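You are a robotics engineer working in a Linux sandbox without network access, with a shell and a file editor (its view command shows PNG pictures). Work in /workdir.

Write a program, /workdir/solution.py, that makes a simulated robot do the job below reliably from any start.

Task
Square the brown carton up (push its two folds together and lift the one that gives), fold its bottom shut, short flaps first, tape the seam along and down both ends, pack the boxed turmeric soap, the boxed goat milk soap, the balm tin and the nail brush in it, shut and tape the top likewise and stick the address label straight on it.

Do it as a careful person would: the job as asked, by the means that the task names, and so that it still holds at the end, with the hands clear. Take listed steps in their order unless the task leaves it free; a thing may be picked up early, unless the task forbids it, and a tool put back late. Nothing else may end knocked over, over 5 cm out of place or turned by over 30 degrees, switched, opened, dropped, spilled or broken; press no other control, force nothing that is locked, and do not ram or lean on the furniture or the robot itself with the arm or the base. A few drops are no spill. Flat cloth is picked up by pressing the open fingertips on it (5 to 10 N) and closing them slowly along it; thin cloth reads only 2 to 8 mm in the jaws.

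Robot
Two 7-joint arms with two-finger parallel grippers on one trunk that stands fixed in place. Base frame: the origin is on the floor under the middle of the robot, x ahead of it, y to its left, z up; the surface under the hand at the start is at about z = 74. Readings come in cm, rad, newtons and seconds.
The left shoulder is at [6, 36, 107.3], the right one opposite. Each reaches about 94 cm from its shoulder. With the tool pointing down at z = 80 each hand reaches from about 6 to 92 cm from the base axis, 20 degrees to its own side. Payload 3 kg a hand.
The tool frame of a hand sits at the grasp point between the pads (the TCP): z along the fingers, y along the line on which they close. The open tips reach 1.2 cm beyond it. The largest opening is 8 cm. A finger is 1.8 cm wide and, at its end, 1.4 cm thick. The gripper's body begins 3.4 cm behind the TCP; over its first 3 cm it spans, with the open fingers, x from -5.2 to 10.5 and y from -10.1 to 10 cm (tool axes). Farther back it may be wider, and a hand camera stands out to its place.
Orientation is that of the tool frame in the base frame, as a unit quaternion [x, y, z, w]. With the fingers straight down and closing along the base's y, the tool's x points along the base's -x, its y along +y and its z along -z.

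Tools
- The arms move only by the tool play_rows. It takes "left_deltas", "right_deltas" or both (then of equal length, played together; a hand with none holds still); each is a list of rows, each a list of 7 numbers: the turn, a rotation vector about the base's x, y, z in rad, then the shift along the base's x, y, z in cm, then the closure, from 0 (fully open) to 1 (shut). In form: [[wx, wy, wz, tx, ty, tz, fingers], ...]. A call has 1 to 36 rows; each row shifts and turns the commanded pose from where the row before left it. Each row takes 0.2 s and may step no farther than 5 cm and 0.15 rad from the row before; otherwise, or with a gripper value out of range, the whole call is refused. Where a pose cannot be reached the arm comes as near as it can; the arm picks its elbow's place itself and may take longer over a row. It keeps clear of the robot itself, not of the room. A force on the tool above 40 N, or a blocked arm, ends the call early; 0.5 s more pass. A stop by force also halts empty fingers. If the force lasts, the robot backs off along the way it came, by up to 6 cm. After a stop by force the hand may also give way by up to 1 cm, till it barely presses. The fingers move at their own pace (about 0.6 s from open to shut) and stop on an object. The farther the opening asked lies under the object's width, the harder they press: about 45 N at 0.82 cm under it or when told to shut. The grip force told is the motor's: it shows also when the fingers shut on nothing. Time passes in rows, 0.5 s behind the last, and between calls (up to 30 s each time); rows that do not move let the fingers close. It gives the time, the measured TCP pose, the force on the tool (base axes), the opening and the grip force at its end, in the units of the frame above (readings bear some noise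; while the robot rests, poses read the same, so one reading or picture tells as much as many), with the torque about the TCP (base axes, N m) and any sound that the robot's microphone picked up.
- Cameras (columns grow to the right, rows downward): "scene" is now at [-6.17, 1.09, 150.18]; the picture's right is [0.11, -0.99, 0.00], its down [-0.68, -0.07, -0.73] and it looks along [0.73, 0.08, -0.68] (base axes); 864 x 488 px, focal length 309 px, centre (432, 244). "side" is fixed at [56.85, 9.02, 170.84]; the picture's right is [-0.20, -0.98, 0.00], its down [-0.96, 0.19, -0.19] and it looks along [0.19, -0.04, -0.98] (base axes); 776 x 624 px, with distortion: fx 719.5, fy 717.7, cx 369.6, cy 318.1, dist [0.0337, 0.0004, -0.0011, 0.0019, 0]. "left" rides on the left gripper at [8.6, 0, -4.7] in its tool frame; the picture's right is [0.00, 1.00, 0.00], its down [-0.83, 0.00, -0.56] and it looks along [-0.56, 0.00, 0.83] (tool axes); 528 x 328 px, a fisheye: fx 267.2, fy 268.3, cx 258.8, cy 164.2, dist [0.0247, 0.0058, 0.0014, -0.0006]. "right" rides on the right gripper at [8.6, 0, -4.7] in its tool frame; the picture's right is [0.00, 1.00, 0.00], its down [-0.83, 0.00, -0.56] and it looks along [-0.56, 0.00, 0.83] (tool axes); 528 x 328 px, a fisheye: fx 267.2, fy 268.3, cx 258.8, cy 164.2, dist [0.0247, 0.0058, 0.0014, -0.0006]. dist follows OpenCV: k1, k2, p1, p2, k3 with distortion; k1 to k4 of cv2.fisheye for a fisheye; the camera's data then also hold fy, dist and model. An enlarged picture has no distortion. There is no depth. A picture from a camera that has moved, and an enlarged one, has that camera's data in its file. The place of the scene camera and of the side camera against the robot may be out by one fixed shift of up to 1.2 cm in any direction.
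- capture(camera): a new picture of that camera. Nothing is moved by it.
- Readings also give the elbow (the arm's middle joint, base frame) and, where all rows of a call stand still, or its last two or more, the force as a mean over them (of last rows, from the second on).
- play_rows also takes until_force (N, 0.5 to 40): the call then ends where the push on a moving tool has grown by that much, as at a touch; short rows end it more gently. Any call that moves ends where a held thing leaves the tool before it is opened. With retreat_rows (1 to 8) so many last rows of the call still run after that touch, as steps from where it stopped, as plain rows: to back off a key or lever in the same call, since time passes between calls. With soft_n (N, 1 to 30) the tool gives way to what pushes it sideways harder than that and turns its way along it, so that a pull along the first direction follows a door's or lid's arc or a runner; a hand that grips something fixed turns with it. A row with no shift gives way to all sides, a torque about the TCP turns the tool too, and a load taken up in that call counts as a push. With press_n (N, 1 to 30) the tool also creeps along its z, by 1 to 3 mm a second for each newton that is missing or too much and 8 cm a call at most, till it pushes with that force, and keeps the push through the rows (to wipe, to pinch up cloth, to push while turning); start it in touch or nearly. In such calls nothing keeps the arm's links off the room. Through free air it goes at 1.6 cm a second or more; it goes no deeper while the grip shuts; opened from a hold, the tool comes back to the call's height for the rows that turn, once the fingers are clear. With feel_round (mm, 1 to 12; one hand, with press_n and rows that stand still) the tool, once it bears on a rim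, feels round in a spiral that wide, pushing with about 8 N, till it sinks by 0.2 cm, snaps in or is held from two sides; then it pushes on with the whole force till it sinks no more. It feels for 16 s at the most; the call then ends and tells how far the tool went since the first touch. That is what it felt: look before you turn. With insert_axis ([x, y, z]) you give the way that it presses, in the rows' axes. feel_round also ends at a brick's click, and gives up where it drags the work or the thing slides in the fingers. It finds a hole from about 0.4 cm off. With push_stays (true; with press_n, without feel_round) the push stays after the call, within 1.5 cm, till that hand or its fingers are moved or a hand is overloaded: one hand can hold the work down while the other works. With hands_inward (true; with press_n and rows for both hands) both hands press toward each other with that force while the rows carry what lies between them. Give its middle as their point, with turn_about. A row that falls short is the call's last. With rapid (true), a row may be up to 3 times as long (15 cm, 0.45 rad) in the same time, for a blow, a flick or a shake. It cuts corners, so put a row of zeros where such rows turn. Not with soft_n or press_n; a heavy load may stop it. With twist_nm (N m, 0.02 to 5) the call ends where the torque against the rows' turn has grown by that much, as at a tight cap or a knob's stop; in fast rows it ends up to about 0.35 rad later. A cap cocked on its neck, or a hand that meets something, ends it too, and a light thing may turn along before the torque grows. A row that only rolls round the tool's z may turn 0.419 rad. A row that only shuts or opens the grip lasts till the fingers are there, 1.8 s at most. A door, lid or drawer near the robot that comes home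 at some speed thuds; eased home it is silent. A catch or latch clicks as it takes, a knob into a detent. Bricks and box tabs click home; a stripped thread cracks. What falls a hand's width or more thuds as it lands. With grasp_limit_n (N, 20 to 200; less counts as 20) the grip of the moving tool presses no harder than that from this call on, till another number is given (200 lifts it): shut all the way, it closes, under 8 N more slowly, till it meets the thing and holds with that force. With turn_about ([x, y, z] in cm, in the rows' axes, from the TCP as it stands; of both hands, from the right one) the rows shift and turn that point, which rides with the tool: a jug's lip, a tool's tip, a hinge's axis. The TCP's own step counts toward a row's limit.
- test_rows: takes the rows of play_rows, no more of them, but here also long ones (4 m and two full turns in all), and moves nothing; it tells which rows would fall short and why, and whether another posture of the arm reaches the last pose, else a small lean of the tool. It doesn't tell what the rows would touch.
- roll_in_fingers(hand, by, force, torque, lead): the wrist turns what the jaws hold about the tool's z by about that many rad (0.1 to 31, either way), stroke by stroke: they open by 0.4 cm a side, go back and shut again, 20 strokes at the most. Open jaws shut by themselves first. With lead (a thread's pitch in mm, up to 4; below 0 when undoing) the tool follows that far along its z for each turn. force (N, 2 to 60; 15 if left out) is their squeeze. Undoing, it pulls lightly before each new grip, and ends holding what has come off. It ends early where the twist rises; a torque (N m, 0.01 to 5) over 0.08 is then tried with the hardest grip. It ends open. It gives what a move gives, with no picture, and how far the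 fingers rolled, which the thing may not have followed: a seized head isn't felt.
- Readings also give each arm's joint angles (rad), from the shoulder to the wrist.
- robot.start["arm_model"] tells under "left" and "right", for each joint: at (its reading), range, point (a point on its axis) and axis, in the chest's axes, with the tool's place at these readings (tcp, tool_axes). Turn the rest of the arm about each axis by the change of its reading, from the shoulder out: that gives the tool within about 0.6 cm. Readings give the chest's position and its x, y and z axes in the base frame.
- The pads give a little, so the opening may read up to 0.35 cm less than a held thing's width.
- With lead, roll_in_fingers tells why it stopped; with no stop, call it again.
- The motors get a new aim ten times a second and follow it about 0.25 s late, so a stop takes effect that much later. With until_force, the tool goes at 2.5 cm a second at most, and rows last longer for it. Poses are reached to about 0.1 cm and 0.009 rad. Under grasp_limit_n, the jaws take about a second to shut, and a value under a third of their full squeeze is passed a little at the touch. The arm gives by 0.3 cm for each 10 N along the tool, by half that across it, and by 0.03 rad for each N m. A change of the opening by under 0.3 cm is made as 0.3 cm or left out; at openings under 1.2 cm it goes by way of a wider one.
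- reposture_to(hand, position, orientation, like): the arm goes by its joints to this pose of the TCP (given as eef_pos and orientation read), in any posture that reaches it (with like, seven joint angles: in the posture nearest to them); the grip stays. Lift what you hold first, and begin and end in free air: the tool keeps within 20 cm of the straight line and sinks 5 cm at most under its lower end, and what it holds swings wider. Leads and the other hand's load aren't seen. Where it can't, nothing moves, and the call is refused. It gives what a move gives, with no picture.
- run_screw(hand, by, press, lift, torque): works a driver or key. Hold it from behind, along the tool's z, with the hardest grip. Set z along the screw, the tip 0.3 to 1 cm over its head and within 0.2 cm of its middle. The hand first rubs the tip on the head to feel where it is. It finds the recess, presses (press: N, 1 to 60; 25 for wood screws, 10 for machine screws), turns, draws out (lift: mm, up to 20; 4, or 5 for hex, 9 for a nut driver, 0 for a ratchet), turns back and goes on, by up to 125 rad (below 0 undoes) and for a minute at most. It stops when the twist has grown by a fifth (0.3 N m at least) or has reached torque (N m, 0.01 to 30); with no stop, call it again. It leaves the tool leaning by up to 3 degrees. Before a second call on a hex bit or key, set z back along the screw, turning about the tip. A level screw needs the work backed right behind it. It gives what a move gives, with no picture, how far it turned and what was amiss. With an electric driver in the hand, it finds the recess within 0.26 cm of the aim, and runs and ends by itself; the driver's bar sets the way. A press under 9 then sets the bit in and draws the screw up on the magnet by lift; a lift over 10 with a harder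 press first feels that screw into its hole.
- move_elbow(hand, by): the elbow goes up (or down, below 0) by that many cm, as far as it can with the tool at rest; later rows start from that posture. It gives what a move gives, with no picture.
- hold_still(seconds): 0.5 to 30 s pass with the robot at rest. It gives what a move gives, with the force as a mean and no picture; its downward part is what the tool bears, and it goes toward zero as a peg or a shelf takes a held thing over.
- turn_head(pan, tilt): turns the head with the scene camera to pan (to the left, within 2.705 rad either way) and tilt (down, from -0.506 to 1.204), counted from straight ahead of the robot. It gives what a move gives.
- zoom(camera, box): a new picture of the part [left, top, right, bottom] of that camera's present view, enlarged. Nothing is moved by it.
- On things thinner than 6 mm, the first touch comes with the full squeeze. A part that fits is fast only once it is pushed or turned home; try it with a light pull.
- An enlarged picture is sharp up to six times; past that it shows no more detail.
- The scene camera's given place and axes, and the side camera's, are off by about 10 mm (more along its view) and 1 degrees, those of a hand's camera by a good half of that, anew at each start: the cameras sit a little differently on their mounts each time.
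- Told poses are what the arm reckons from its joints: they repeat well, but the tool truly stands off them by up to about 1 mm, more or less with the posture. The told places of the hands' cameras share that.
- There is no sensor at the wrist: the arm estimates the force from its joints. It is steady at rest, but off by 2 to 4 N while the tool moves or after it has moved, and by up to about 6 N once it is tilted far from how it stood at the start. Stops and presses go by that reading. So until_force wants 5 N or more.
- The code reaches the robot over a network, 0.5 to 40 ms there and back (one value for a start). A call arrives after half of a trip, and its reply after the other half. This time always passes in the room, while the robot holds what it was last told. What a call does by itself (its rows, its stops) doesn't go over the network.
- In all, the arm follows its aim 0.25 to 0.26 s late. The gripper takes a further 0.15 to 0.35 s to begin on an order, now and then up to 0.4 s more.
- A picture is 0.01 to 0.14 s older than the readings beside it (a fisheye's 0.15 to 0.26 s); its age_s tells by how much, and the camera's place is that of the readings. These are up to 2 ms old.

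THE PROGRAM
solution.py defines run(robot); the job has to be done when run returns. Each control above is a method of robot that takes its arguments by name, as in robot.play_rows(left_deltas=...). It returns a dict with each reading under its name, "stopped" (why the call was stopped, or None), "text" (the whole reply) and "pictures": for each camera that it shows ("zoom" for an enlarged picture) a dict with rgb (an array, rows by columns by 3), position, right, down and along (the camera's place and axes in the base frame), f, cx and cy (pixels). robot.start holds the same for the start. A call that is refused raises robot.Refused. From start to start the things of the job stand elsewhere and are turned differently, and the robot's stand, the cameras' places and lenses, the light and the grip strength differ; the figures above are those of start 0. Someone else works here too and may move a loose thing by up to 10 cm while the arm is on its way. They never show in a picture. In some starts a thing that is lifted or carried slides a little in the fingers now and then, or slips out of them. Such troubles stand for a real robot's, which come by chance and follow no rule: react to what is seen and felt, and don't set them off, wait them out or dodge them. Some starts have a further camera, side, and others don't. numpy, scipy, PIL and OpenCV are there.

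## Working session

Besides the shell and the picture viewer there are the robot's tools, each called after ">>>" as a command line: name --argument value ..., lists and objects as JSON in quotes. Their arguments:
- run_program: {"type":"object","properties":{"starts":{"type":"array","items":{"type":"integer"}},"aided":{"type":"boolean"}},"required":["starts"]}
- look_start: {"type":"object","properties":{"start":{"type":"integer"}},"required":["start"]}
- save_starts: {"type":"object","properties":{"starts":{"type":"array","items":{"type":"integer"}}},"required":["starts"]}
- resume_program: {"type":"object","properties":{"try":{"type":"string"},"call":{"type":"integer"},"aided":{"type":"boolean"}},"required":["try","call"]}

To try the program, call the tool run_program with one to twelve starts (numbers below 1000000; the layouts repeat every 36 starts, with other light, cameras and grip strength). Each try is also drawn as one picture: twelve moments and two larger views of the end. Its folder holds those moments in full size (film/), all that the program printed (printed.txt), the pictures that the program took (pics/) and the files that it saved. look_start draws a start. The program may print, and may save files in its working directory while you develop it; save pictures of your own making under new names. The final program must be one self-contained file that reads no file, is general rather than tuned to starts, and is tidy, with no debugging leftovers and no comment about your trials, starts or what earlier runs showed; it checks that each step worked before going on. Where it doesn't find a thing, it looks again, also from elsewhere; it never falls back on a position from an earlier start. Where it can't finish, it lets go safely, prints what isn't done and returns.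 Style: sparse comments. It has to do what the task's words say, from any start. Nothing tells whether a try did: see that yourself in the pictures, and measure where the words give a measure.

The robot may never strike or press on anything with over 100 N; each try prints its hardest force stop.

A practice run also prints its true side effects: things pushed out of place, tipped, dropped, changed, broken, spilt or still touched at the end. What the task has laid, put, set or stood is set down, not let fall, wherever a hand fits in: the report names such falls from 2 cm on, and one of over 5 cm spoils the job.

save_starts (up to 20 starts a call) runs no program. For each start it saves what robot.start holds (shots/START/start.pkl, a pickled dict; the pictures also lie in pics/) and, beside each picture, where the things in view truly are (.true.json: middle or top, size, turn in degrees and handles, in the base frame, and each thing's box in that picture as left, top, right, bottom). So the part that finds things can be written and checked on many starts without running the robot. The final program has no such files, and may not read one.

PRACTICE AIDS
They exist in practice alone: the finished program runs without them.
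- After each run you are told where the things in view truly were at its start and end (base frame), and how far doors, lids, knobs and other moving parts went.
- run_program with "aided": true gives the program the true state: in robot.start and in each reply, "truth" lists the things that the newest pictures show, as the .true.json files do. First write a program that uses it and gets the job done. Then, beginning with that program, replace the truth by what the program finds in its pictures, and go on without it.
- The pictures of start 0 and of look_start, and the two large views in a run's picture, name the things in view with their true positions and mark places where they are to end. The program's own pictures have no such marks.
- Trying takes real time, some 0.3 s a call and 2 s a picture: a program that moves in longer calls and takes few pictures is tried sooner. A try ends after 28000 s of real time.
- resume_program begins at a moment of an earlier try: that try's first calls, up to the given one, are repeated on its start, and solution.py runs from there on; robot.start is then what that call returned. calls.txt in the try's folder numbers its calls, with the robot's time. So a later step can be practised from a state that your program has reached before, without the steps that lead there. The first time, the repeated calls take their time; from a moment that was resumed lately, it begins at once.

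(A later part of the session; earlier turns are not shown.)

```bash
cd /workdir; cat src/f_job.py
```

```text
    # ---- picking things up

    def lift(self, h, pose, width, squeeze):
        """Grips the thing under the hand and raises it a little; lets go again if it doesn't come along."""
        arms, (p, R, closure) = self.arms, pose
        if arms.go(**{h: [(p + 4 * Z, R), (p,)]}, speed=1, until_force=12):
            self.taken[h] = pose
            arms.grip(h, 1, grasp_limit_n=squeeze)
            if arms.holds(h, width):
                with contextlib.suppress(Slipped):
                    arms.go(**{h: (p + 4 * Z,)}, speed=0.6)
                if arms.holds(h, width):
                    return True
                if arms.opening(h) > 0.5:
                    arms.go(**{h: (p,)}, speed=0.6, until_force=8)
            arms.release(h, closure)
            del self.taken[h]
        return False

    def put_back(self, h):
        arms, (p, R, closure) = self.arms, self.taken[h]
        if arms.opening(h) > 0.5:
            arms.go(**{h: [(at_height(p, 99), R if h == 'left' else sideways(R)), (p + 10 * Z,)]}, speed=2.5)
            arms.go(**{h: (p + 2 * Z, R)}, speed=0.8)
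            arms.go(**{h: (p + 0.05 * Z,)}, speed=0.5, until_force=10)
        arms.release(h, closure)
        del self.taken[h]
        arms.rise(TABLE + 22, h)

    # ---- taping

    def take_gun(self):
        arms = self.arms
        for _ in range(5):
            gun = self.search_with('right', 'tape gun', at_height(self.mats['right'], 77), 170, locate_gun)
            arms.go(right=(at_height(gun, 84.4), tilted(-heading(gun[2])), 0.2))
            seen, share = fit(gun_solids, gun, (1, 1, 5), arms.look('right'), 'red', FINE)
            if share > 0.5 and np.linalg.norm(seen[:2] - gun[:2]) < 1:
                if self.lift('right', (at_height(seen, 77.4), tilted(-heading(seen[2])), 0.2), HANDLE, 200):
                    return
            arms.rise(TABLE + 18, 'right')
        raise Failed('the tape gun cannot be taken')

    def fetch_gun(self):
        """Brings the gun upright beside the carton and sees how it sits in the fingers."""
        arms = self.arms
        for _ in range(4):
            self.slip = np.zeros(3)
            self.take_gun()
            p, R, _ = arms.pose['right']
            arms.go(right=(p + 6 * Z, sideways(R)), speed=0.6)
            p, R = self.gun_at(15, 7, 90)
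            arms.go(right=[(vec(64, -36, 102),), (p - 16 * self.box.v, R)], speed=2.5)
            self.find_box()
            p, R = arms.measured('right')
            arms.go_towards(viewing(p + 4 * Z, unit(self.box.v - self.box.u), -40, 26))
            self.slip, share = locate_held_gun(arms.look('left'), p, R)
            if arms.holds('right', HANDLE) and share > 0.5 and (np.abs(self.slip) < (1.2, 0.8, 9)).all():
                return
            self.put_back('right')
        raise Failed('the tape gun does not stay in the fingers')

    def gun_at(self, along, up, slope):
        """The right hand's pose with the gun's roller there and its handle raised by slope."""
        box = self.box
        nose, face = box.u * cos(slope) - Z * sin(slope), box.u * sin(slope) + Z * cos(slope)
        return allowing_for(self.slip, box.top(along, 0, up) - 17.6 * nose + 3.45 * face, frame(box.v, -nose))

    def meet_wall(self, side, start, up, slope):
        """Feels with the roller for the far (1) or near (-1) wall; gives where it bears on it."""
        arms, twists = self.arms, []
        for along in np.arange(start, start - 2.6, -0.25):
            arms.go(right=self.gun_at(side * along, up, slope), speed=0.3)
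            twists.append(-side * arms.torque('right') @ self.box.v)
            if twists[-1] - min(twists) > 0.4:
                return side * along
        raise Failed('the tape gun does not meet the wall')

    def roll(self, path, up, idle):
        """Rolls along the seam and keeps the push near 10 N; gives the height that it has come to."""
        for along, slope in path:
            self.arms.go(right=self.gun_at(along, up, slope), speed=0.7)
            if not HANDLE - 0.45 < self.arms.opening('right') < HANDLE + 0.12:
                raise Failed('the tape gun catches on the carton')
            up += np.clip(0.02 * (self.arms.force('right')[2] - idle - 10), -0.2, 0.3)
        return up

    def lay_strip(self):
        """Rolls up the far wall, along the seam and down the near wall, while the left hand holds the flaps."""
        arms, box, gun = self.arms, self.box, self.gun_at

        def astride(up):
            R = rot(box.v, -35) @ tilted(-box.u)
            return box.top(-3, 0, up) - R @ vec(0.9, 0, TIP), R, 0

        def aside(along, across, up):
            R = frame(-box.v * cos(55) - Z * sin(55), box.v * sin(55) - Z * cos(55))
            return box.top(along, across, up) - R @ vec(0.9, 0, TIP), R, 0.5

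        arms.go(astride(8))
        arms.go(astride(-1.2), speed=0.6)
        arms.go(right=[gun(15.5, 5, 90), gun(15, -4.2, 102)], speed=1.5)
        idle = arms.force('right')[2]
        far = self.meet_wall(1, 13.7, -4.2, 102) - 0.45
        arms.go(right=[gun(far, -4.2, 102), gun(far, -0.9, 102)], speed=0.4)
        corner = ((0.5, -0.2, 102), (0.5, 0.8, 98), (-0.5, 1.3, 92), (-1.5, 1.3, 86))
        arms.go(right=[gun(far + ahead, up, slope) for ahead, up, slope in corner], speed=0.4)
        for up in np.arange(1, -0.2, -0.15):
            arms.go(right=gun(far - 1.5, up, 86), speed=0.3)
            if arms.force('right')[2] - idle > 6:
                break
        up = self.roll(((9, 86), (7.8, 86), (6.5, 86)), up, idle)
        arms.go(astride(2), speed=0.7)
        arms.go([(astride(4)[0] + 6 * box.v - box.u,), aside(-2, 11, 4), aside(0, 5.8, 1.5)])
        arms.go(aside(0, 5.8, -0.8), speed=0.5)
        up = self.roll(((5.5, 86), (2, 82), (-2, 76), (-6, 68), (-9.5, 61)), up, idle) - 0.75
        corner = ((-10.8, 0.8, 62), (-11.9, 1, 58), (-12.8, 0.3, 45), (-13.3, -1, 28))
        arms.go(right=[gun(along, up + height, slope) for along, height, slope in corner], speed=0.6, turn=0.08)
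        near = self.meet_wall(-1, 13, -1, 28) + 0.35
        arms.go(right=[gun(near, -1, 28), gun(near, -5.6, 28)], speed=0.5)
        arms.heard.clear()
        for slope in (42, 47, 51, 54, 57, 60):
            arms.go(right=gun(near, -5.6, slope), speed=0.5, turn=0.06)
            if 'snap' in arms.heard:
                break
        arms.go(right=gun(-16, -5, slope), speed=0.6)
        p, R = gun(-16, -2, slope)
        arms.go([aside(0, 7, 3), aside(-3, 16, 10)], (p - 14 * box.v + 5 * box.u, R), speed=2)
        arms.go(right=(vec(60, -36, 100), sideways(tilted(-X))), speed=2.5)

    def tape(self):
        arms = self.arms
        if not self.strip_laid:
            self.fetch_gun()
            self.lay_strip()
            self.strip_laid = True
            self.put_back('right')
        box = self.box
        arms.go_towards(viewing(box.top(-11, 0, -3), -box.u, -25, 24), viewing(box.top(11.3, 0, -3), rot(Z, -50) @ box.u, -12, 19))
        near, far = arms.look(*HANDS)
        self.circle_round()
        box.short_flaps[:] = 90
        box = self.find_box((None, None, 90, 90))
        self.strip_laid = False
        down = np.linspace(1, 3.6, 7)
        if min(box.long_flaps) < 65 or not taped([near, far, *self.views], box, np.arange(-10, 11), 0):
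            raise Failed('the seam is not taped shut')
        if not (taped([near], box, -11.3, down) and taped([far], box, 11.3, down)):
            raise Failed('the tape does not reach down both ends')
        box.long_flaps[:] = 90

    # ---- packing

    def find_good(self, name):
        """Also renews the places of the goods that stand round it."""
        def locate(*where):
            found = {other: locate_good(other, *where) for other in GOODS if other not in self.packed}
            self.goods.update({other: x for other, (x, share) in found.items() if share > SEEN})
            return found[name]
        return self.search_with('left', name, at_height(self.mats['left'], MAT + 2), 200, locate)

    def grasp(self, name, x, tilt):
        """The way of taking one of the goods that keeps the hand farthest from the things round it."""
        good, box = GOODS[name], self.box
        obstacles = [(self.feeder, 12, 11.8, FEEDER), (box.x, 25, 29, box.height + 10), (vec(60, 72, 0), 80, 40, 200)]
        obstacles += [(other, GOODS[key].length, GOODS[key].width, MAT + GOODS[key].height)
                      for key, other in self.goods.items() if key not in {name} | self.packed]
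        opening = min(good.width + 2.2, 8)

        def option(yaw, lean):
            R = rot(heading(yaw), lean) @ tilted(heading(yaw), tilt)
            lowest = np.abs(R[2]) @ vec(0.9, opening / 2 + 1.4, TIP)
            return at_height(x, x[3] + max(good.height - good.depth, lowest + 0.2)), R, 1 - opening / 8

        yaws = range(0, 300, 15) if name == 'balm tin' else [yaw for yaw in x[2] + np.arange(-180, 361, 180) if -10 < yaw < 300]
        options = [option(yaw, lean) for yaw in yaws for lean in (0, 10, -10, 18, -18)]
        scores = [min(clearance(pose, obstacles), 1.5) - 0.04 * abs(np.degrees(np.arcsin(pose[1][2, 1]))) for pose in options]
        return options[np.argmax(scores)]

    def take_good(self, name, tilt):
        arms, good = self.arms, GOODS[name]
        for _ in range(5):
            x = self.find_good(name)
            p, R, closure = self.grasp(name, x, tilt)
            arms.go([(p + 14 * Z, R, closure), (p + 7 * Z,)])
            seen, share = fit(good.solids, x, (0.6, 0.6, 5, 0.2), arms.look('left'), good.tone, FINE)
            if share > 0.4 and np.linalg.norm(seen[:2] - x[:2]) < 1 and self.lift('left', (p, R, closure), good.width, 20):
                return
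            arms.rise(TABLE + 20, 'left')
        raise Failed(f'the {name} cannot be taken')

    def stow(self, name, across, base, tilt):
        """Sets the held thing down in the carton; False if it has slipped or doesn't get down there."""
        arms, good = self.arms, GOODS[name]
        arms.rise(95.5, 'left')
        arms.go((at_height(self.box.top(0, across), 95.5), tilted(np.sign(across) * self.box.v, tilt)))
        x, share = locate_standing(arms.look(*HANDS), [self.box.x], UPRIGHT)
        if share > SEEN:
            self.box = Carton(x, UPRIGHT)
        if not arms.holds('left', good.width):
            return False
        p = at_height(self.box.top(0, across), base + good.height - good.depth)
        arms.go((at_height(p, 89), tilted(np.sign(across) * self.box.v, tilt)), speed=2)
        arms.go((p,), speed=1, until_force=8)
        if arms.pose['left'][0][2] > p[2] + 1.5:
            arms.rise(98, 'left')
            return False
        if 'soap' in name:
            arms.go((arms.pose['left'][0] - 1.2 * self.box.v,), speed=0.4)
        arms.release('left', self.taken.pop('left')[2])
        self.packed.add(name)
        arms.go([(arms.pose['left'][0] + 4 * Z,), (at_height(p, 98),)], speed=1.5)
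        return True

    def pack(self):
        """Stacks the soaps and the brush against the right wall and stands the tin beside them."""
        arms = self.arms
        arms.go_towards(PARKED['left'], viewing(self.box.top(), -self.box.v, -20, 38))
        arms.raise_elbow()
        label = self.find_label()
        self.feeder = label[:3] + np.r_[2.6 * heading(label[2])[:2], 0]
        for name, across, base, tilt in PACKING:
            for _ in range(4):
                if name not in self.packed:
                    self.take_good(name, tilt)
                    if not self.stow(name, across, base, tilt):
                        self.put_back('left')
            if name not in self.packed:
                raise Failed(f'the {name} does not go in')
        arms.grip('left', 0, grasp_limit_n=200)
        self.find_box()

    # ---- labelling

    def find_label(self):
        middle = vec(self.mats['left'][0] + 18, self.mats['left'][1] - 7, FEEDER)
        return self.search_with('left', 'label', middle, 180, locate_label)

    @staticmethod
    def pinching(tip, ahead, slope, closure=1):
        """A hand's pose for holding a sheet by its faces, the fingers pointing ahead and down by slope."""
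        R = frame(ahead * cos(slope) - Z * sin(slope), np.cross(ahead, Z))
        return tip - TIP * R[:, 2], R, closure

    def peel_label(self):
        arms = self.arms
        arms.go(right=PARKED['right'])
        x = self.find_label()

        def peeling(ahead, up, closure=1):
            return self.pinching(at_height(x, FEEDER + up) + (ahead - LABEL[0] / 2) * heading(x[2]), heading(x[2]), 44, closure)

        arms.go([peeling(-4, 8, 0.6), peeling(-2, 0.2, 0.6)])
        arms.go(peeling(1.55, 0.2, 0.6), speed=0.7)
        arms.go([peeling(1.55, 0.2, 0.8)] * 3 + [peeling(1.9, 1.3, 0.8)], speed=0.4)
        arms.go(peeling(2, 1.7))
        arms.grip('left', 1)
        self.label = 'held'
        arms.go([peeling(*point) for point in ((2.7, 4), (3, 7), (2, 10), (-4, 14))], speed=0.8)

    def take_label(self):
        """Brings the label over the carton and sees how it sits in the fingers."""
        arms = self.arms
        for _ in range(3):
            if not self.label:
                self.peel_label()
            box = self.find_box()
            watching = viewing(box.top(2.6, ASIDE, 11), rot(Z, -55) @ box.u, -20, 25)
            arms.go(self.pinching(box.top(-1, ASIDE, 14), box.u, 40), watching[:2] + (1,), speed=2)
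            self.slip, share = locate_held_label(arms.look('right'), *arms.measured('left'))
            if share > 0.5:
                return
            self.label = None
        raise Failed('the label does not come off its feeder')

    def pressing(self, along, up, lean=0, across=ASIDE):
        box = self.box
        R = frame(lean * (0.5 * box.v - 0.2 * box.u) - Z, box.u)
        return box.top(along, across, up + 0.7) - TIP * R[:, 2], R, 1

    def lay_label(self):
        """Lays the label on the left half of the top; the right hand pins its end while the left lets go."""
        arms, box, pressing = self.arms, self.box, self.pressing

        def laying(along, up, slope):
            return allowing_for(self.slip, *self.pinching(box.top(along, ASIDE, up), box.u, slope)[:2])

        arms.go(right=(box.top(8, -14, 14), tilted(box.u)))
        arms.go([laying(*point) for point in ((-1, 8, 45), (-1.5, 6.5, 45), (-3, 4, 47), (-3.6, 2.05, 47))], speed=0.6)
        self.label = 'laid'
        arms.go(right=[pressing(8, 8, 1, -4), pressing(4.2, 3, 1)])
        arms.go(right=pressing(4.2, -0.7, 1), speed=0.5)
        p, R, _ = arms.pose['left']
        apart = R[:, 1] * np.sign(R[2, 1])
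        arms.go([(p + apart / 2, R, 0.87), (p + apart, R, 0.75)], speed=0.3)
        arms.go((p + apart - 5 * box.u + 0.5 * Z,), speed=0.4)
        arms.go((p + 8 * (Z + box.v - box.u),))

    def stick_label(self):
        arms, pressing = self.arms, self.pressing
        if self.label != 'laid':
            self.take_label()
            self.lay_label()
        arms.go(PARKED['left'], pressing(4.2, 2, 1))
        for along in (2, 0, -2.2, -4.4):
            arms.go(right=[pressing(along, 2), pressing(along, 0.5)], speed=1)
            arms.go(right=[pressing(along, -1.1)] * 3 + [pressing(along, 2)], speed=0.5)
        arms.rise(self.box.height + 20)

    def check_label(self):
        box = self.find_box()
        x, share = locate_label(self.views, box.top(0, ASIDE), 4, box.top()[2])
        if share < 0.5 or abs(wrap(x[2] - box.x[2], 180)) > 6:
            raise Failed('the label is not seen lying straight on the top')


def run(robot):
    job = Job(robot)
    steps = [('survey the table', job.survey),
             ('open the folds', job.open_folds),
             ('square the carton up', job.square),
             ('stand it on end', job.stand_up),
             ("fold the bottom's short flaps", job.fold_short_flaps),
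             ("fold the bottom's long flaps", job.fold_long_flaps),
             ('tape the bottom', job.tape),
             ('turn the carton over', job.turn_over),
             ('spread the top flaps', job.spread_flaps),
             ('pack the goods', job.pack),
             ("fold the top's short flaps", job.fold_short_flaps),
             ("fold the top's long flaps", job.fold_long_flaps),
             ('tape the top', job.tape),
             ('stick the label on', job.stick_label),
             ('check the label', job.check_label)]
    for i, (_, step) in enumerate(steps):
        try:
            job.attempt(step)
        except Failed as trouble:
            print(f'Stopped: {trouble}. Not done: {"; ".join(name for name, _ in steps[i:])}.')
            return
    print('The carton is packed, taped and labelled.')
```

```bash
cd /workdir; cat src/d_models.py; cat src/e_job.py
```

```text
# ---------------------------------------------------------------- the things

LONG, SHORT, TALL, FLAP, CARD = 22.0, 15.0, 9.6, 7.6, 0.35
BOTTOM_UP, UPRIGHT = TABLE + TALL / 2 + FLAP, TABLE + TALL / 2 + 0.2
MATS = {'left': (24, 19), 'right': (33, 19)}
LABEL, FEEDER, HANDLE = (11.4, 7.6), 81.5, 2.2
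FINE = (8, 5, 3, 3)


def carton_solids(middle, a, b, c, angle, *ends):
    """Walls round the axis c, the long ones along a. Each end gives its flaps' inward angles (+a, -a, +b, -b)."""
    d = b * sin(angle) - a * cos(angle)
    n = a * sin(angle) + b * cos(angle)
    walls = [(s * LONG / 2 * a, SHORT * d, s * n, TALL / 2 - CARD) for s in (1, -1)]
    walls += [(s * SHORT / 2 * d, LONG * a, s * b, TALL / 2) for s in (1, -1)]
    solids = []
    for i, (centre, along, out, hinge) in enumerate(walls):
        solids.append(block(middle + centre - along / 2 - hinge * c, along, CARD * out, 2 * hinge * c))
        for s, flaps in zip((1, -1), ends):
            reach, face = s * c * cos(flaps[i]) - out * sin(flaps[i]), out * cos(flaps[i]) + s * c * sin(flaps[i])
            root = middle + centre - 0.49 * along + s * hinge * c + CARD / 2 * (out - face)
            solids.append(block(root, 0.98 * along, FLAP * reach, CARD * face))
    return solids


def lying_solids(x):
    """From the middle of the lowest wall, the heading of the sleeve's axis and the opening angle."""
    c, a = heading(x[2]), heading(x[2] + 90)
    middle = at_height(x, TABLE + CARD) + SHORT / 2 * (Z * sin(x[3]) - a * cos(x[3]))
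    return carton_solids(middle, a, Z, c, x[3], [0] * 4, [0] * 4)


def standing_solids(x, height):
    """From the middle, the heading of the long walls, the corner angle and the upper flaps' angles."""
    lower = [0 if height == BOTTOM_UP else 90] * 4
    return carton_solids(at_height(x, height), heading(x[2]), heading(x[2] + 90), Z, x[3], x[4:8], lower)


def gun_solids(x):
    """The red parts, from the grip point on the handle."""
    p, a, b = at_height(x, 0), heading(x[2]), heading(x[2] + 90)
    return [slab([*(p - 5.3 * a)[:2], x[2]], 12.9, 2.16, 76.2, 78.8), disc(p + 7.1 * a + 2.7 * b, 3.8, 80, 80.06)]


def in_hand(corners, slip, p, R):
    """A solid between the fingers, slid along the tool's x and z and turned about its y."""
    return [p + (corners @ rot(Y, slip[2]).T + vec(slip[0], 0, slip[1])) @ R.T]


def sideways(R):
    """The right hand leant over, so that the gun's heavy head turns it less in the fingers."""
    return R @ rot(X, -40)


def allowing_for(slip, p, R):
    """The pose that puts a thing which has slid in the fingers where this pose would have put it."""
    R = R @ rot(Y, -slip[2])
    return p - R @ vec(slip[0], 0, slip[1]), R


Good = collections.namedtuple('Good', 'tone length width height depth shape solids')
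GOODS = {
    'turmeric soap': Good('yellow', 8, 5.6, 2.6, 0.6, rectangle(8, 5.6), lambda x: [slab(x, 8, 5.6, x[3], x[3] + 2.6)]),
    'goat milk soap': Good('white', 8, 5.6, 2.6, 0.6, rectangle(8, 5.6), lambda x: [slab(x, 8, 5.6, x[3], x[3] + 2.6)]),
    'balm tin': Good('white', 5.3, 5.3, 2.6, 0.2, circle(2.3), lambda x: [disc(at_height(x, 0), 2.33, x[3] + 2.6, x[3] + 2.62)]),
    'nail brush': Good('cream', 9, 3.6, 2.9, 0.6, rectangle(9, 3.4),
                       lambda x: [slab(x, 9.1, 3.5, x[3], x[3] + 1.3), slab(x, 8.4, 3.1, x[3] + 1.3, x[3] + 2.9)]),
}


def best_fit(model, guesses, spread, views, tone, reaches=(20, 12, 7, 4, 3)):
    """The first guess that leads to a good fit, or else the best of them."""
    best = None, -1
    for guess in guesses:
        best = max(best, fit(model, guess, spread, views, tone, reaches), key=lambda result: result[1])
        if best[1] > 0.8:
            break
    return best


def locate_lying(views, middle, angles):
    """The carton on its side, opened by about one of these angles."""
    def guesses():
        for angle in angles:
            yield [*middle, angle]
        for angle in angles:
            over = SHORT * cos(angle)
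            pose, _ = spot(views, 'brown', rectangle(24.4, LONG + over), [TABLE + 0.6 + 0.7 * SHORT * sin(angle)],
                           middle, 20, range(-60, 61, 4), 1.2)
            yield [*(pose[:2] + over / 2 * heading(pose[2] + 90)[:2]), pose[2], angle]
    return best_fit(lying_solids, guesses(), (2, 2, 6, 12), views, 'brown')


def locate_standing(views, guesses, height):
    def best(guesses):
        return max((fit(lambda x: standing_solids(x, height), guess, (2, 2, 6, 2, 20, 20, 20, 20), views, 'brown')
                    for guess in guesses), key=lambda result: result[1])

    x, share = best(guesses)
    if share > 0.8:
        return x, share
    pose, _ = spot(views, 'brown', rectangle(LONG + 1, SHORT + 1), [TABLE + 0.5, height + 4], x, 14, gap=1.2)
    others = [x + change * vec(0, 0, 0, 0, 1, 1, 1, 1) for change in (-20, 20)]
    others += [np.r_[place, guess[3:]] for place in (x[:3], pose) for guess in guesses]
    return max((x, share), best(others), key=lambda result: result[1])


def locate_gun(views, middle, radius):
    core, _ = spot(views, 'red', circle(3.8), [80], middle, radius, [0])
    guesses = [[*(core - 7.1 * heading(a) - 2.7 * heading(a + 90))[:2], a] for a in range(-90, 91, 5)]
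    bars = np.array([at_height(x, 78.8) + np.linspace(-10.7, 0.3, 12)[:, None] * heading(x[2]) for x in guesses])
    filled = np.nansum([view.sample(view.tone('red'), view.project(bars)) for view in views], (0, 2))
    return fit(gun_solids, guesses[np.argmax(filled)], (1, 1, 6), views, 'red', (12, 7, 4, 3))


def locate_held_gun(views, p, R):
    handle = block(vec(-1.15, -1.08, -1.3), 12.9 * X, 2.16 * Y, 2.6 * Z)
    return best_fit(lambda x: in_hand(handle, x, p, R), ([0, 0, 0], [-1, 0, 0], [0, 0, 15]), (1, 1, 10), views, 'red')


def locate_good(name, views, middle, radius):
    """Place and heading of one of the goods, and the height that it stands on."""
    good = GOODS[name]
    heights = [MAT + good.height] + [MAT + 0.5] * (good.tone == 'cream')
    pose, share = spot(views, good.tone, good.shape, heights, middle, radius, range(0, 180, 6))
    x, matched = fit(good.solids, [*pose, MAT], (0.6, 0.6, 6, 0.3), views, good.tone, FINE)
    return x, min(share, matched + 0.3)


def locate_label(views, middle, radius, height=FEEDER):
    pose, share = spot(views, 'white', rectangle(*LABEL), [height], middle, radius, range(-72, 73, 4))
    x, matched = fit(lambda x: [slab(x, *LABEL, x[3] - 0.02, x[3])], [*pose, height], (1, 1, 5, 0.1), views, 'white', FINE)
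    return x, min(share, matched + 0.3)


def locate_held_label(views, p, R):
    """Its slip in the fingers, and by how much it droops."""
    sheet = block(vec(-LABEL[1] / 2, 0, -0.8), LABEL[1] * X, 0.02 * Y, LABEL[0] * Z)
    guesses = [[0, 0, twist, droop] for twist in (0, 10, -10) for droop in (0, 12, -12)]
    return best_fit(lambda x: in_hand(sheet @ rot(X, x[3]).T, x, p, R), guesses, (0.3, 0.7, 8, 10), views, 'white')


def taped(views, box, along, down):
    """Whether tape shows at these places on the carton's middle line: redder, or shinier, than the card on both sides."""
    points = np.array([[[box.top(a, across, -d) for across in band] for band in ((-1, 0, 1), (3.6, 4.4, 5.2), (-3.6, -4.4, -5.2))]
                       for a, d in np.broadcast(along, down)])
    contrast = np.zeros(len(points))
    for view in views:
        r, b, light = view.channels
        for image in (r - b, light):
            bands = view.sample(image, view.project(points.reshape(-1, 3, 3))).mean(1).reshape(-1, 3)
            contrast = np.fmax(contrast, bands[:, 0] - np.fmax(bands[:, 1], bands[:, 2]))
    return np.mean(contrast > 0.12) > 0.85


def table_edge(views):
    """The front edge's x: the line in the table's plane where all views see a step in brightness."""
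    xs = np.arange(44, 62, 0.2)
    places = np.stack(np.broadcast_arrays(xs[:, None], np.arange(-40, 40.0), TABLE), -1)
    steps = []
    for view in views:
        pixels = view.project(places)
        light = view.sample(view.channels[2], pixels)
        plain = view.sample(view.tone('green') + view.tone('brown'), pixels) < 0.3
        steps.append(np.where(plain[3:] & plain[:-3], np.minimum(np.abs(light[3:] - light[:-3]), 0.3), np.nan))
    return xs[np.argmax(np.nansum(steps, (0, 2)) / (np.isfinite(steps).sum((0, 2)) + 20))] + 0.3


class Carton:
    """The standing carton: u points along it, away from the robot, and v to the left."""

    def __init__(self, x, height):
        self.x, self.height = np.array(x, float), height
        self.middle, self.u, self.v = at_height(x, height), heading(x[2]), heading(x[2] + 90)
        self.short_flaps, self.long_flaps = self.x[4:6], self.x[6:8]

    def top(self, along=0, across=0, up=0):
        return self.middle + along * self.u + across * self.v + (TALL / 2 + 0.2 + up) * Z


def clearance(pose, obstacles):
    """Least gap between a hand and upright blocks (pose, length, width, top)."""
    p, R, closure = pose
    out = 4 * (1 - closure) + 1.4
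    points = [(x, s * y, z) for s in (1, -1) for x in (-0.9, 0.9) for y, z in ((out, TIP), (out + 1, -2))]
    points += [(x, y, z) for x in (-3.1, 3.1) for y in np.linspace(-10.2, 10.2, 11) for z in (-3.7, -10)]
    points += [(x, y, -4.5) for x in (-5.2, 8, 10.5) for y in (-2.2, 0, 2.2)]
    points = p + np.array(points) @ R.T
    gaps = []
    for x, length, width, top in obstacles:
        local = (points - at_height(x, top)) @ rot(Z, x[2])
        gaps.append(np.max([np.abs(local[:, 0]) - length / 2, np.abs(local[:, 1]) - width / 2, local[:, 2]], 0).min())
    return min(gaps)


# ---------------------------------------------------------------- the job

SEEN = 0.6
ASIDE = 3.75
YAW, ROLLING_YAW = -18, -8
PARKED = {h: (vec(54, 36 * SIDE[h], 104), tilted(-X), 0) for h in HANDS}
PACKING = (('turmeric soap', -2.5, 74.7, 25), ('goat milk soap', -2.5, 77.3, 22), ('balm tin', 4.5, 74.9, 15), ('nail brush', -2.2, 79.8, 15))
LEVEL_POSTURE = [0.78, 0.6, 0.06, 2.48, -2.31, 1.66, 0.4]


class Job:
    def __init__(self, robot):
        self.arms = Arms(robot)
        self.mats, self.goods, self.taken, self.packed = {}, {}, {}, set()
        self.strip_laid = False
        self.edge = self.place = self.lying = self.box = self.feeder = self.label = self.slip = self.views = None

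    def attempt(self, step):
        """Does a step; after a mishap it lets go, looks at the carton again and takes the step up anew."""
        for tries in range(5):
            try:
                if tries and self.box:
                    self.find_box()
                elif tries and self.lying is not None and self.lying[3] > 12:
                    self.view_end(self.lying[3], 90, 55, 25)
                if self.box and not self.label:
                    self.centre_box()
                return step()
            except (Failed, self.arms.robot.Refused) as error:
                trouble = error
                self.let_go()
        raise Failed(trouble)

    def let_go(self):
        """Frees both hands, raises them and puts back what they have taken."""
        arms = self.arms
        arms.resync()
        top = self.box.top()[2] if self.box else TABLE + 10
        for h in sorted(HANDS, key=lambda h: h not in self.taken):
            with contextlib.suppress(Failed):
                p, R, closure = arms.pose[h]
                if h not in self.taken:
                    arms.release(h, closure if self.label == 'held' else min(closure, 0.6))
                    arms.go_towards(**{h: (p - 5 * R[:, 2],)}, speed=1)
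                arms.rise(top + (24 if h in self.taken else 17), h)
        for h in list(self.taken):
            with contextlib.suppress(Failed):
                self.put_back(h)

    # ---- looking

    def search(self, what, stations, locate):
        """Looks from one station after the other till the thing is made out."""
        for station in stations:
            self.arms.go_towards(**station)
            self.views = self.arms.look(*station)
            found, share = locate(self.views)
            if share > SEEN:
                return found
        raise Failed(f'the {what} cannot be seen')

    def search_with(self, h, what, middle, yaw, locate):
        stations = [{h: viewing(middle + shift * X, heading(SIDE[h] * (yaw + turn)), tilt, distance)}
                    for shift, turn, tilt, distance in ((0, 0, 22, 27), (-3, -35, 10, 36), (3, 20, 15, 38))]
        return self.search(what, stations, lambda views: locate(views, middle, 20))

    def find_lying(self, *angles):
        middle = at_height(self.lying, TABLE + 1) - 6 * Y + 8 * sin(angles[0]) * (Y + Z)
        stations = [{h: viewing(middle + 8 * SIDE[h] * Y, heading(yaw * SIDE[h]), 10, distance)[:2] + (1,) for h in HANDS}
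                    for yaw, distance in ((110, 34), (85, 38), (135, 38))]
        self.lying = self.search('carton', stations, lambda views: locate_lying(views, self.lying[:3], angles))
        return self.lying

    def find_box(self, expected=(None,) * 4):
        """Renews the standing carton's place. Each flap stands at its expected angle or still as it did."""
        box = self.box
        hands = ('right',) if self.label == 'held' else [h for h in HANDS if h not in self.taken]
        options = [[old] if new is None else [new, old] for new, old in zip(expected, box.x[4:])]
        guesses = [np.r_[box.x[:4], flaps] for flaps in itertools.product(*options)]
        middle = at_height(box.middle, max(box.height, UPRIGHT + 3))
        stations = [{h: viewing(middle, rot(Z, turn * SIDE[h]) @ box.v * SIDE[h], 0, distance)[:2] + (1,) for h in hands}
                    for turn, distance in ((0, 31), (20, 36), (-20, 36))]
        self.box = Carton(self.search('carton', stations, lambda views: locate_standing(views, guesses, box.height)), box.height)
        if np.linalg.norm(self.box.middle - box.middle) > 3:
            raise Failed('the carton does not stay in its place')
        return self.box

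    def view_end(self, *angles):
        middle = at_height(self.lying, TABLE + 7)
        stations = [{'left': viewing(middle, heading(yaw), tilt, distance)[:2] + (1,)}
                    for yaw, tilt, distance in ((100, 0, 36), (125, 0, 38), (70, 5, 38))]
        angles += (angles[0] - 15, angles[0] + 12)
        self.lying = self.search('carton', stations, lambda views: locate_lying(views, self.lying[:3], angles))

    def survey(self):
        """Measures how each hand camera sits, from views of the mat on its side, and finds the table's edge."""
        arms, views = self.arms, {h: [] for h in HANDS}
        for h, size in MATS.items():
            def locate(seen):
                views[h] += seen
                return spot(seen, 'green', rectangle(*size), [MAT], vec(70, 32 * SIDE[h]), 18, gap=1.2)
            stations = [{h: (vec(x, y * SIDE[h], z), tilted(-X, 10), 0)} for x, y, z in ((56, 30, 106), (62, 24, 110), (52, 38, 110))]
            self.mats[h] = self.search('mat', stations, locate)
        for yaw, tilt, distance, forward, outward in ((265, 5, 33, 0, 0), (180, 25, 26, 0, -13), (95, 5, 33, 0, -2),
< truncated lines 302-318 >
... slide_to_edge(self):
        """Drags the flat carton between the mats, its near flaps beyond the table's edge."""
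        arms, mat = self.arms, self.mats['left']
        x, slope = self.edge + 9.1, np.tan(np.radians(wrap(mat[2], 90)))
        goal = vec(x, mat[1] - 12 * np.hypot(1, slope) + (x - mat[0]) * slope - 4 * abs(slope) - 14, 0, 0)

        def tips(pose, up):
            a, p = heading(pose[2] + 90), at_height(pose, TABLE + up)
            return {'left': (p + 5 * a + 2 * Z, tilted(a), 1), 'right': (p - 15 * a + 2.45 * Z, tilted(-a), 1)}

        for _ in range(5):
            pose = self.find_lying(2)
            if (np.abs(pose - goal)[:3] < (0.8, 0.8, 3)).all() or pose[3] > 12:
                return
            arms.go(**tips(pose, 8))
            seen, share = fit(lying_solids, pose, (2, 2, 6, 1), arms.look(*HANDS), 'brown')
            if share > 0.5 and np.linalg.norm(seen[:2] - pose[:2]) < 1.5:
                arms.go(**tips(pose, 0.7), speed=1.5)
                arms.go(**tips(pose, -0.9), speed=0.4)
                arms.go(**tips(goal, -0.9), speed=0.7, turn=0.04)
                self.lying = goal
            arms.rise(TABLE + 8)
        raise Failed('the flat carton does not slide to the edge')

    def open_folds(self):
        """Pushes the two folds together and lifts the right one, which gives."""
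        arms = self.arms
        for squeeze in (1.3, 1.5, 1.7, 1.7):
            self.slide_to_edge()
            middle, c, a = at_height(self.lying, TABLE), heading(self.lying[2]), heading(self.lying[2] + 90)

            def left(push, up=0):
                R = rot(c, -8) @ tilted(a)
                return middle + (11 - push) * a + (0.28 + up) * Z - R @ vec(-0.9, 0, TIP), R, 0.4

            def right(push, up=0, lean=8):
                R = rot(c, lean) @ tilted(-a)
                return middle - (26 - push) * a + (0.82 + up) * Z - R @ vec(-0.9, 0, TIP), R, 0.4

            def arc(angle, push=0):
                return right(SHORT * (1 - cos(angle)) + push, SHORT * sin(angle) - 0.12)

            if self.lying[3] < 12:
                arms.go([left(-0.9, 3), left(-0.9, 0.5), left(-0.9)], [right(-1, up, -8) for up in (3, 0.3, -0.2)], speed=2)
                arms.go(left(-0.6), right(-0.6), speed=1)
                arms.go([left(0.4), left(0.5), left(squeeze)], [right(0.4), right(0.5, 1.5), right(squeeze, 1.5)], speed=0.3)
                arms.go(left(0.1), arc(8, 0.4), speed=0.5)
                arms.go(right=[arc(angle) for angle in range(12, 53, 4)], speed=1.1)
                arms.wait(6)
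                arms.go(right=[arc(angle) for angle in range(48, 19, -4)] + [arc(18, -2)], speed=1.1)
                arms.go(left(-0.7, 2), right(-2.3, 8), speed=1.5)
                arms.rise(TABLE + 18)
            if self.find_lying(22, 35, 10, 2)[3] > 12:
                return
        raise Failed('the carton does not open')

    def square(self):
        """Bends the walls past the right angle, by a near flap, till they rest square."""
        arms, peak = self.arms, 135
        arms.reposture('right', vec(self.edge - 7, self.lying[1] - 16, TABLE + 20), frame(X, heading(-90) * cos(60) + Z * sin(60)), LEVEL_POSTURE)
        for _ in range(6):
            middle, c, a = at_height(self.lying, TABLE), heading(self.lying[2]), heading(self.lying[2] + 90)
            angle = self.lying[3]
            if abs(angle - 90) < 1.8:
                return

            def pinch(angle, back=0, aside=0, closure=1):
                wall, out = Z * sin(angle) - a * cos(angle), a * sin(angle) + Z * cos(angle)
                p = middle + (aside - LONG / 2) * a + CARD * Z + 4 * wall - CARD / 2 * out - (11.2 + back) * c
                return p, frame(c, wall), closure

            p, R, _ = pinch(angle, 5)
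            arms.go(PARKED['left'], [(at_height(p, max(p[2], TABLE + 10)), R, 0.65), (p,)])
            arms.go(right=pinch(angle, closure=0.65), speed=1)
            arms.grip('right', 1)
            held = arms.opening('right') > 0.08
            if held:
                if angle > 70:
                    peak = min(peak + 1.4 * (90 - angle), 150) if angle < 90 else 90 - 40 - 1.4 * (angle - 90)
                arms.go(right=[pinch(x) for x in np.linspace(angle, peak, int(abs(peak - angle) / 6) + 2)], turn=0.12)
                arms.wait(12)
                arms.go(right=[pinch(x) for x in np.linspace(peak, 90, 8)] + [pinch(90, 0, -3 * (angle < 70))], speed=1, turn=0.1)
                self.lying = self.lying - np.r_[3 * (angle < 70) * a[:2], 0, 0]
            p, R, _ = arms.pose['right']
            arms.release('right', 0.6)
            arms.go(right=(p - 5 * c,))
            self.view_end(90 if held else angle)
        raise Failed('the carton does not stay square')

    def stand_up(self):
        """Takes the uppermost near flap and sets the sleeve on its far end."""
        if self.box:
            return
        arms = self.arms
        goal = at_height(self.place, BOTTOM_UP - 0.1)
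        for _ in range(3):
            middle, c, a = at_height(self.lying, TABLE), heading(self.lying[2]), heading(self.lying[2] + 90)
            shear = -SHORT * cos(self.lying[3]) * a
            p, R, centre = middle + shear - 11 * c + 15.5 * Z, frame(c, -a), middle + shear / 2 + 7.85 * Z
            arms.go(PARKED['left'], (p - 4.5 * c, R, 0.5))
            arms.go(right=(p,), speed=1.2)
            arms.grip('right', 1)

            def carry(place, share):
                turned = rot(Z, (YAW - 90 - self.lying[2]) * share ** 2) @ rot(a, 90 * share)
                return place + turned @ (p - centre), turned @ R

            if arms.opening('right') > 0.08:
                arms.go(right=carry(centre + 3 * Z, 0), speed=1)
            if arms.opening('right') > 0.08:
                break
            arms.release('right', 0.4)
            arms.go(right=(arms.pose['right'][0] - 5 * c,))
            self.view_end(90)
        else:
            raise Failed('the carton cannot be lifted')
        path = [carry(centre + (goal - centre) * s + (3 + 5 * np.sin(np.pi * s)) * Z, s) for s in np.linspace(0, 1, 13)[1:]]
        arms.go(right=path, speed=2, turn=0.14)
        self.box = Carton([*goal[:2], YAW, 180 - self.lying[3], 0, 0, 0, 0], BOTTOM_UP)
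        arms.go(right=[carry(goal + up * Z, 1) for up in (1.2, 0.1)], speed=0.7)
        arms.release('right', 0.5)
        arms.rise(BOTTOM_UP + 19)
        self.find_box()

    def centre_box(self):
        """Shifts the carton, if need be, to where both hands reach all round it."""
        arms = self.arms
        for _ in range(3):
            box = self.box
            goal = Carton([*self.place[:2], YAW, *box.x[3:]], box.height)
            if np.linalg.norm(box.middle - goal.middle) < 2.5 and abs(box.x[2] - YAW) < 5:
                return
            along, lift = (0, 0.8) if box.height == BOTTOM_UP else (-4.5, 0)

            def beside(carton, half, up=0, slope=9):
                return clasping(carton.top(along, 0, up - 1.8), carton.x[2], half, 0, slope)

            arms.raise_elbow()
            arms.go(**beside(box, 18, 16, 40))
            arms.raise_elbow()
            arms.go(**both([beside(box, 15.5, 3), beside(box, 9.2)]), speed=2)
            arms.go(**both([beside(box, 7.55), beside(box, 7.55, lift)]), speed=0.3)
            arms.go(**beside(goal, 7.55, lift), speed=0.7, turn=0.03)
            self.box = goal
            arms.go(**both([beside(goal, 7.55), beside(goal, 9.2)]), speed=0.4)
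            arms.go(**both([beside(goal, 15.5, 3), beside(goal, 18, 16, 40)]))
            self.find_box()
        raise Failed('the carton cannot be shifted')

    # ---- flaps

    def over_short_flaps(self, inward, up):
        """Each hand's outer fingertip at a short flap, from its hinge: the left hand's near, the right hand's far."""
        box, poses = self.box, {}
        for h, lean in (('left', 18), ('right', 0)):
            n = SIDE[h] * box.u
            turned = rot(np.cross(Z, n), -lean)
            tip = box.top(0, 0, up - 0.55) + (inward - 11.2) * n
            poses[h] = tip + turned @ (TIP * Z - 4 * n), turned @ tilted(SIDE[h] * box.v), 0
        return poses

    def outside_long_flaps(self, angle, reach, slope=38, gap=1.35):
        """Both hands' fingertips beside the long flaps when these are folded in by an angle."""
        box, poses = self.box, {}
        for h in HANDS:
            out = SIDE[h] * box.v
            R = frame(-out * cos(slope) - Z * sin(slope), out * sin(slope) - Z * cos(slope))
            tip = box.top(-2, 0, reach * cos(angle) + gap * sin(angle) - 0.2) + (7.67 - reach * sin(angle) + gap * cos(angle)) * out
            poses[h] = tip - 0.3 * R[:, 2], R, 0.4
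        return poses

    def circle_round(self, *poses):
        """Takes both hands between the carton's sides and its ends without their meeting."""
        box, arms = self.box, self.arms
        wide = {h: (box.top(-9 * SIDE[h], 13 * SIDE[h], 14), tilted(SIDE[h] * box.v)) for h in HANDS}
        arms.go(**both([wide, *poses]))

    def draw_in(self, side):
        """Tips the far (1) or near (-1) short flap inward, with a fingertip on its edge."""
        arms, box = self.arms, self.box

        def on_edge(angle, reach=7.25):
            return box.top(side * (11.2 - 7.5 * sin(angle)), 0, reach * cos(angle) - 0.55 + TIP), tilted(-box.v), 1

        start = box.short_flaps[int(side < 0)]
        p, R, _ = on_edge(start)
        arms.go((box.top(-8, 22, 16),), [(at_height(p, box.height + 17), R, 1), on_edge(start, 9)])
        arms.go(right=[on_edge(angle) for angle in (*np.linspace(start, 30, 7), 40, 50, 60, 68)], speed=0.6)
        arms.wait(1)
        arms.rise(box.height + 17)
        self.find_box((38, None)[::side] + (None, None))

    def crease_short_flaps(self):
        """Presses both flaps well past the level, so that they spring back to it."""
        arms, over = self.arms, self.over_short_flaps
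        self.circle_round(over(1.6, 10))
        arms.go(**over(1.6, 7.5))
        path = ((1.7, 5.4), (2.7, 4.4), (2.8, 2), (2.6, 0), (2.2, -2), (1.6, -3.8))
        arms.go(**both([over(*point) for point in path]), speed=0.6)
        arms.wait(4)
        arms.go(**both([over(2.2, -1), over(2.2, 10)]), speed=1.5)
        self.circle_round()
        self.box.short_flaps[:] = 85
        self.find_box()

    def fold_short_flaps(self):
        for _ in range(8):
            far, near = self.box.short_flaps
            if min(far, near) > 55:
                return
            if min(far, near) < 22:
                self.draw_in(-1 if near < 22 else 1)
            else:
                self.crease_short_flaps()
        raise Failed('the short flaps do not fold')

    def fold_long_flaps(self):
        arms, beside = self.arms, self.outside_long_flaps
        for _ in range(3):
            arms.raise_elbow()
            if min(self.box.long_flaps) < -15:
                arms.go(**beside(0, 12, 80, 9.5))
                arms.raise_elbow()
                arms.go(**beside(0, 2.5, 80, 9.5), speed=2)
                arms.go(**both([beside(0, 2.8, 80, 6), beside(0, 4.5, 70, 3.4), beside(0, 5.5, 50, 1.9), beside(0, 5.5)]), speed=0.6)
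            else:
                arms.go(**beside(0, 11, gap=10))
                arms.raise_elbow()
                arms.go(**beside(0, 5.5, gap=2.5))
            path = ((15, 5.5), (30, 5.2), (50, 4.5), (70, 4), (80, 3.6), (94, 3.6))
            arms.go(**both([beside(*point) for point in path]), speed=0.5)
            arms.wait(4)
            arms.go(**both([beside(60, 4.5), beside(30, 5, gap=3), beside(20, 7, gap=8)]), speed=1.5)
            if min(self.find_box((None, None, 50, 50)).long_flaps) > 35:
                return
        raise Failed('the long flaps do not fold')

    def spread_flaps(self):
        """Bends the upper flaps outward, to make room for a hand."""
        arms, box = self.arms, self.box
        self.circle_round(self.over_short_flaps(3, 11))
        arms.go(**self.over_short_flaps(2.6, 6.2), speed=2)
        arms.go(**both([self.over_short_flaps(1.4, 6.2), self.over_short_flaps(-1.6, 5)]), speed=0.6)
        arms.wait(2)
        arms.go(**both([self.over_short_flaps(1.4, 6.2), self.over_short_flaps(2.6, 12)]), speed=1.5)
        self.circle_round()

        def inside(angle, reach, gap):
            poses = self.outside_long_flaps(-angle, reach, 85, -gap)
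            return {h: (p + 2 * box.u - 0.2 * R[:, 2], R, 0.6) for h, (p, R, _) in poses.items()}

        for _ in range(3):
            arms.go(**both([inside(0, 12, 2.2), inside(0, 6.3, 2.2)]), speed=2)
            path = [inside(angle, 6, 1.1) for angle in (5, 20, 40, 60)] + [inside(angle, 5.6, 1) for angle in (80, 100)]
            arms.go(**both(path), speed=0.7)
            arms.wait(4)
            arms.go(**both([inside(70, 5.6, 1.5), inside(45, 6, 2), inside(20, 14, 2)]), speed=1.2)
            box = self.find_box((None, None, -55, -55))
            if max(box.long_flaps) < -40:
                return
        raise Failed('the long flaps do not stay open')

    def roll_over(self):
        """Clasps the carton between both hands and rolls it onto its bottom in two quarter turns."""
        arms, box = self.arms, self.box
        middle, yaw = box.middle, box.x[2]
        arms.raise_elbow()
        arms.go(**clasping(middle + 10 * Z, yaw, 15, 20))
        arms.raise_elbow()
        for begin, pitch, offset, aside in ((0, 48, 0, -1.3), (90, 62, 2.4, 0)):
            middle = middle - offset * heading(yaw)
            corners = np.array([(along, up + offset) for along in (-11.35, 11.35) for up in (5, -12.4)])
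            arms.go(**clasping(middle, yaw, 9.2, pitch))
            arms.go(**clasping(middle, yaw, 7.55, pitch), speed=0.3)
            path = []
            for share in np.linspace(0, 1, 10):
                lowest = (corners @ vec(-sin(begin + 90 * share), cos(begin + 90 * share))).min()
                place = at_height(middle + (self.place + aside * Y - middle) * share, TABLE - lowest + 1.5)
                path.append(clasping(place, yaw + (ROLLING_YAW - yaw) * share, 7.55, pitch - 90 * share))
            arms.go(**both(path), speed=1.2, turn=0.1)
            middle, yaw = place - 1.5 * Z, ROLLING_YAW
            if begin:
                self.box = Carton([*middle[:2], yaw, 180 - box.x[3], 0, 0, 0, 0], UPRIGHT)
            arms.go(**both([clasping(middle, yaw, half, pitch - 90) for half in (7.55, 9.2)]), speed=0.4)
        arms.go(**both([clasping(middle + 5 * Z, yaw, 12, -15), clasping(middle + 20 * Z, yaw, 18, 0, 40)]))

    def turn_over(self):
        if self.box.height == BOTTOM_UP:
            self.roll_over()
        unturned = Carton([*self.find_box().x[:4], 90, 90, 90, 90], BOTTOM_UP)
        if taped(self.views, unturned, (-10, -9, -8, 8, 9, 10), 0):
            self.box = unturned
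            raise Failed('the carton does not turn over')
```

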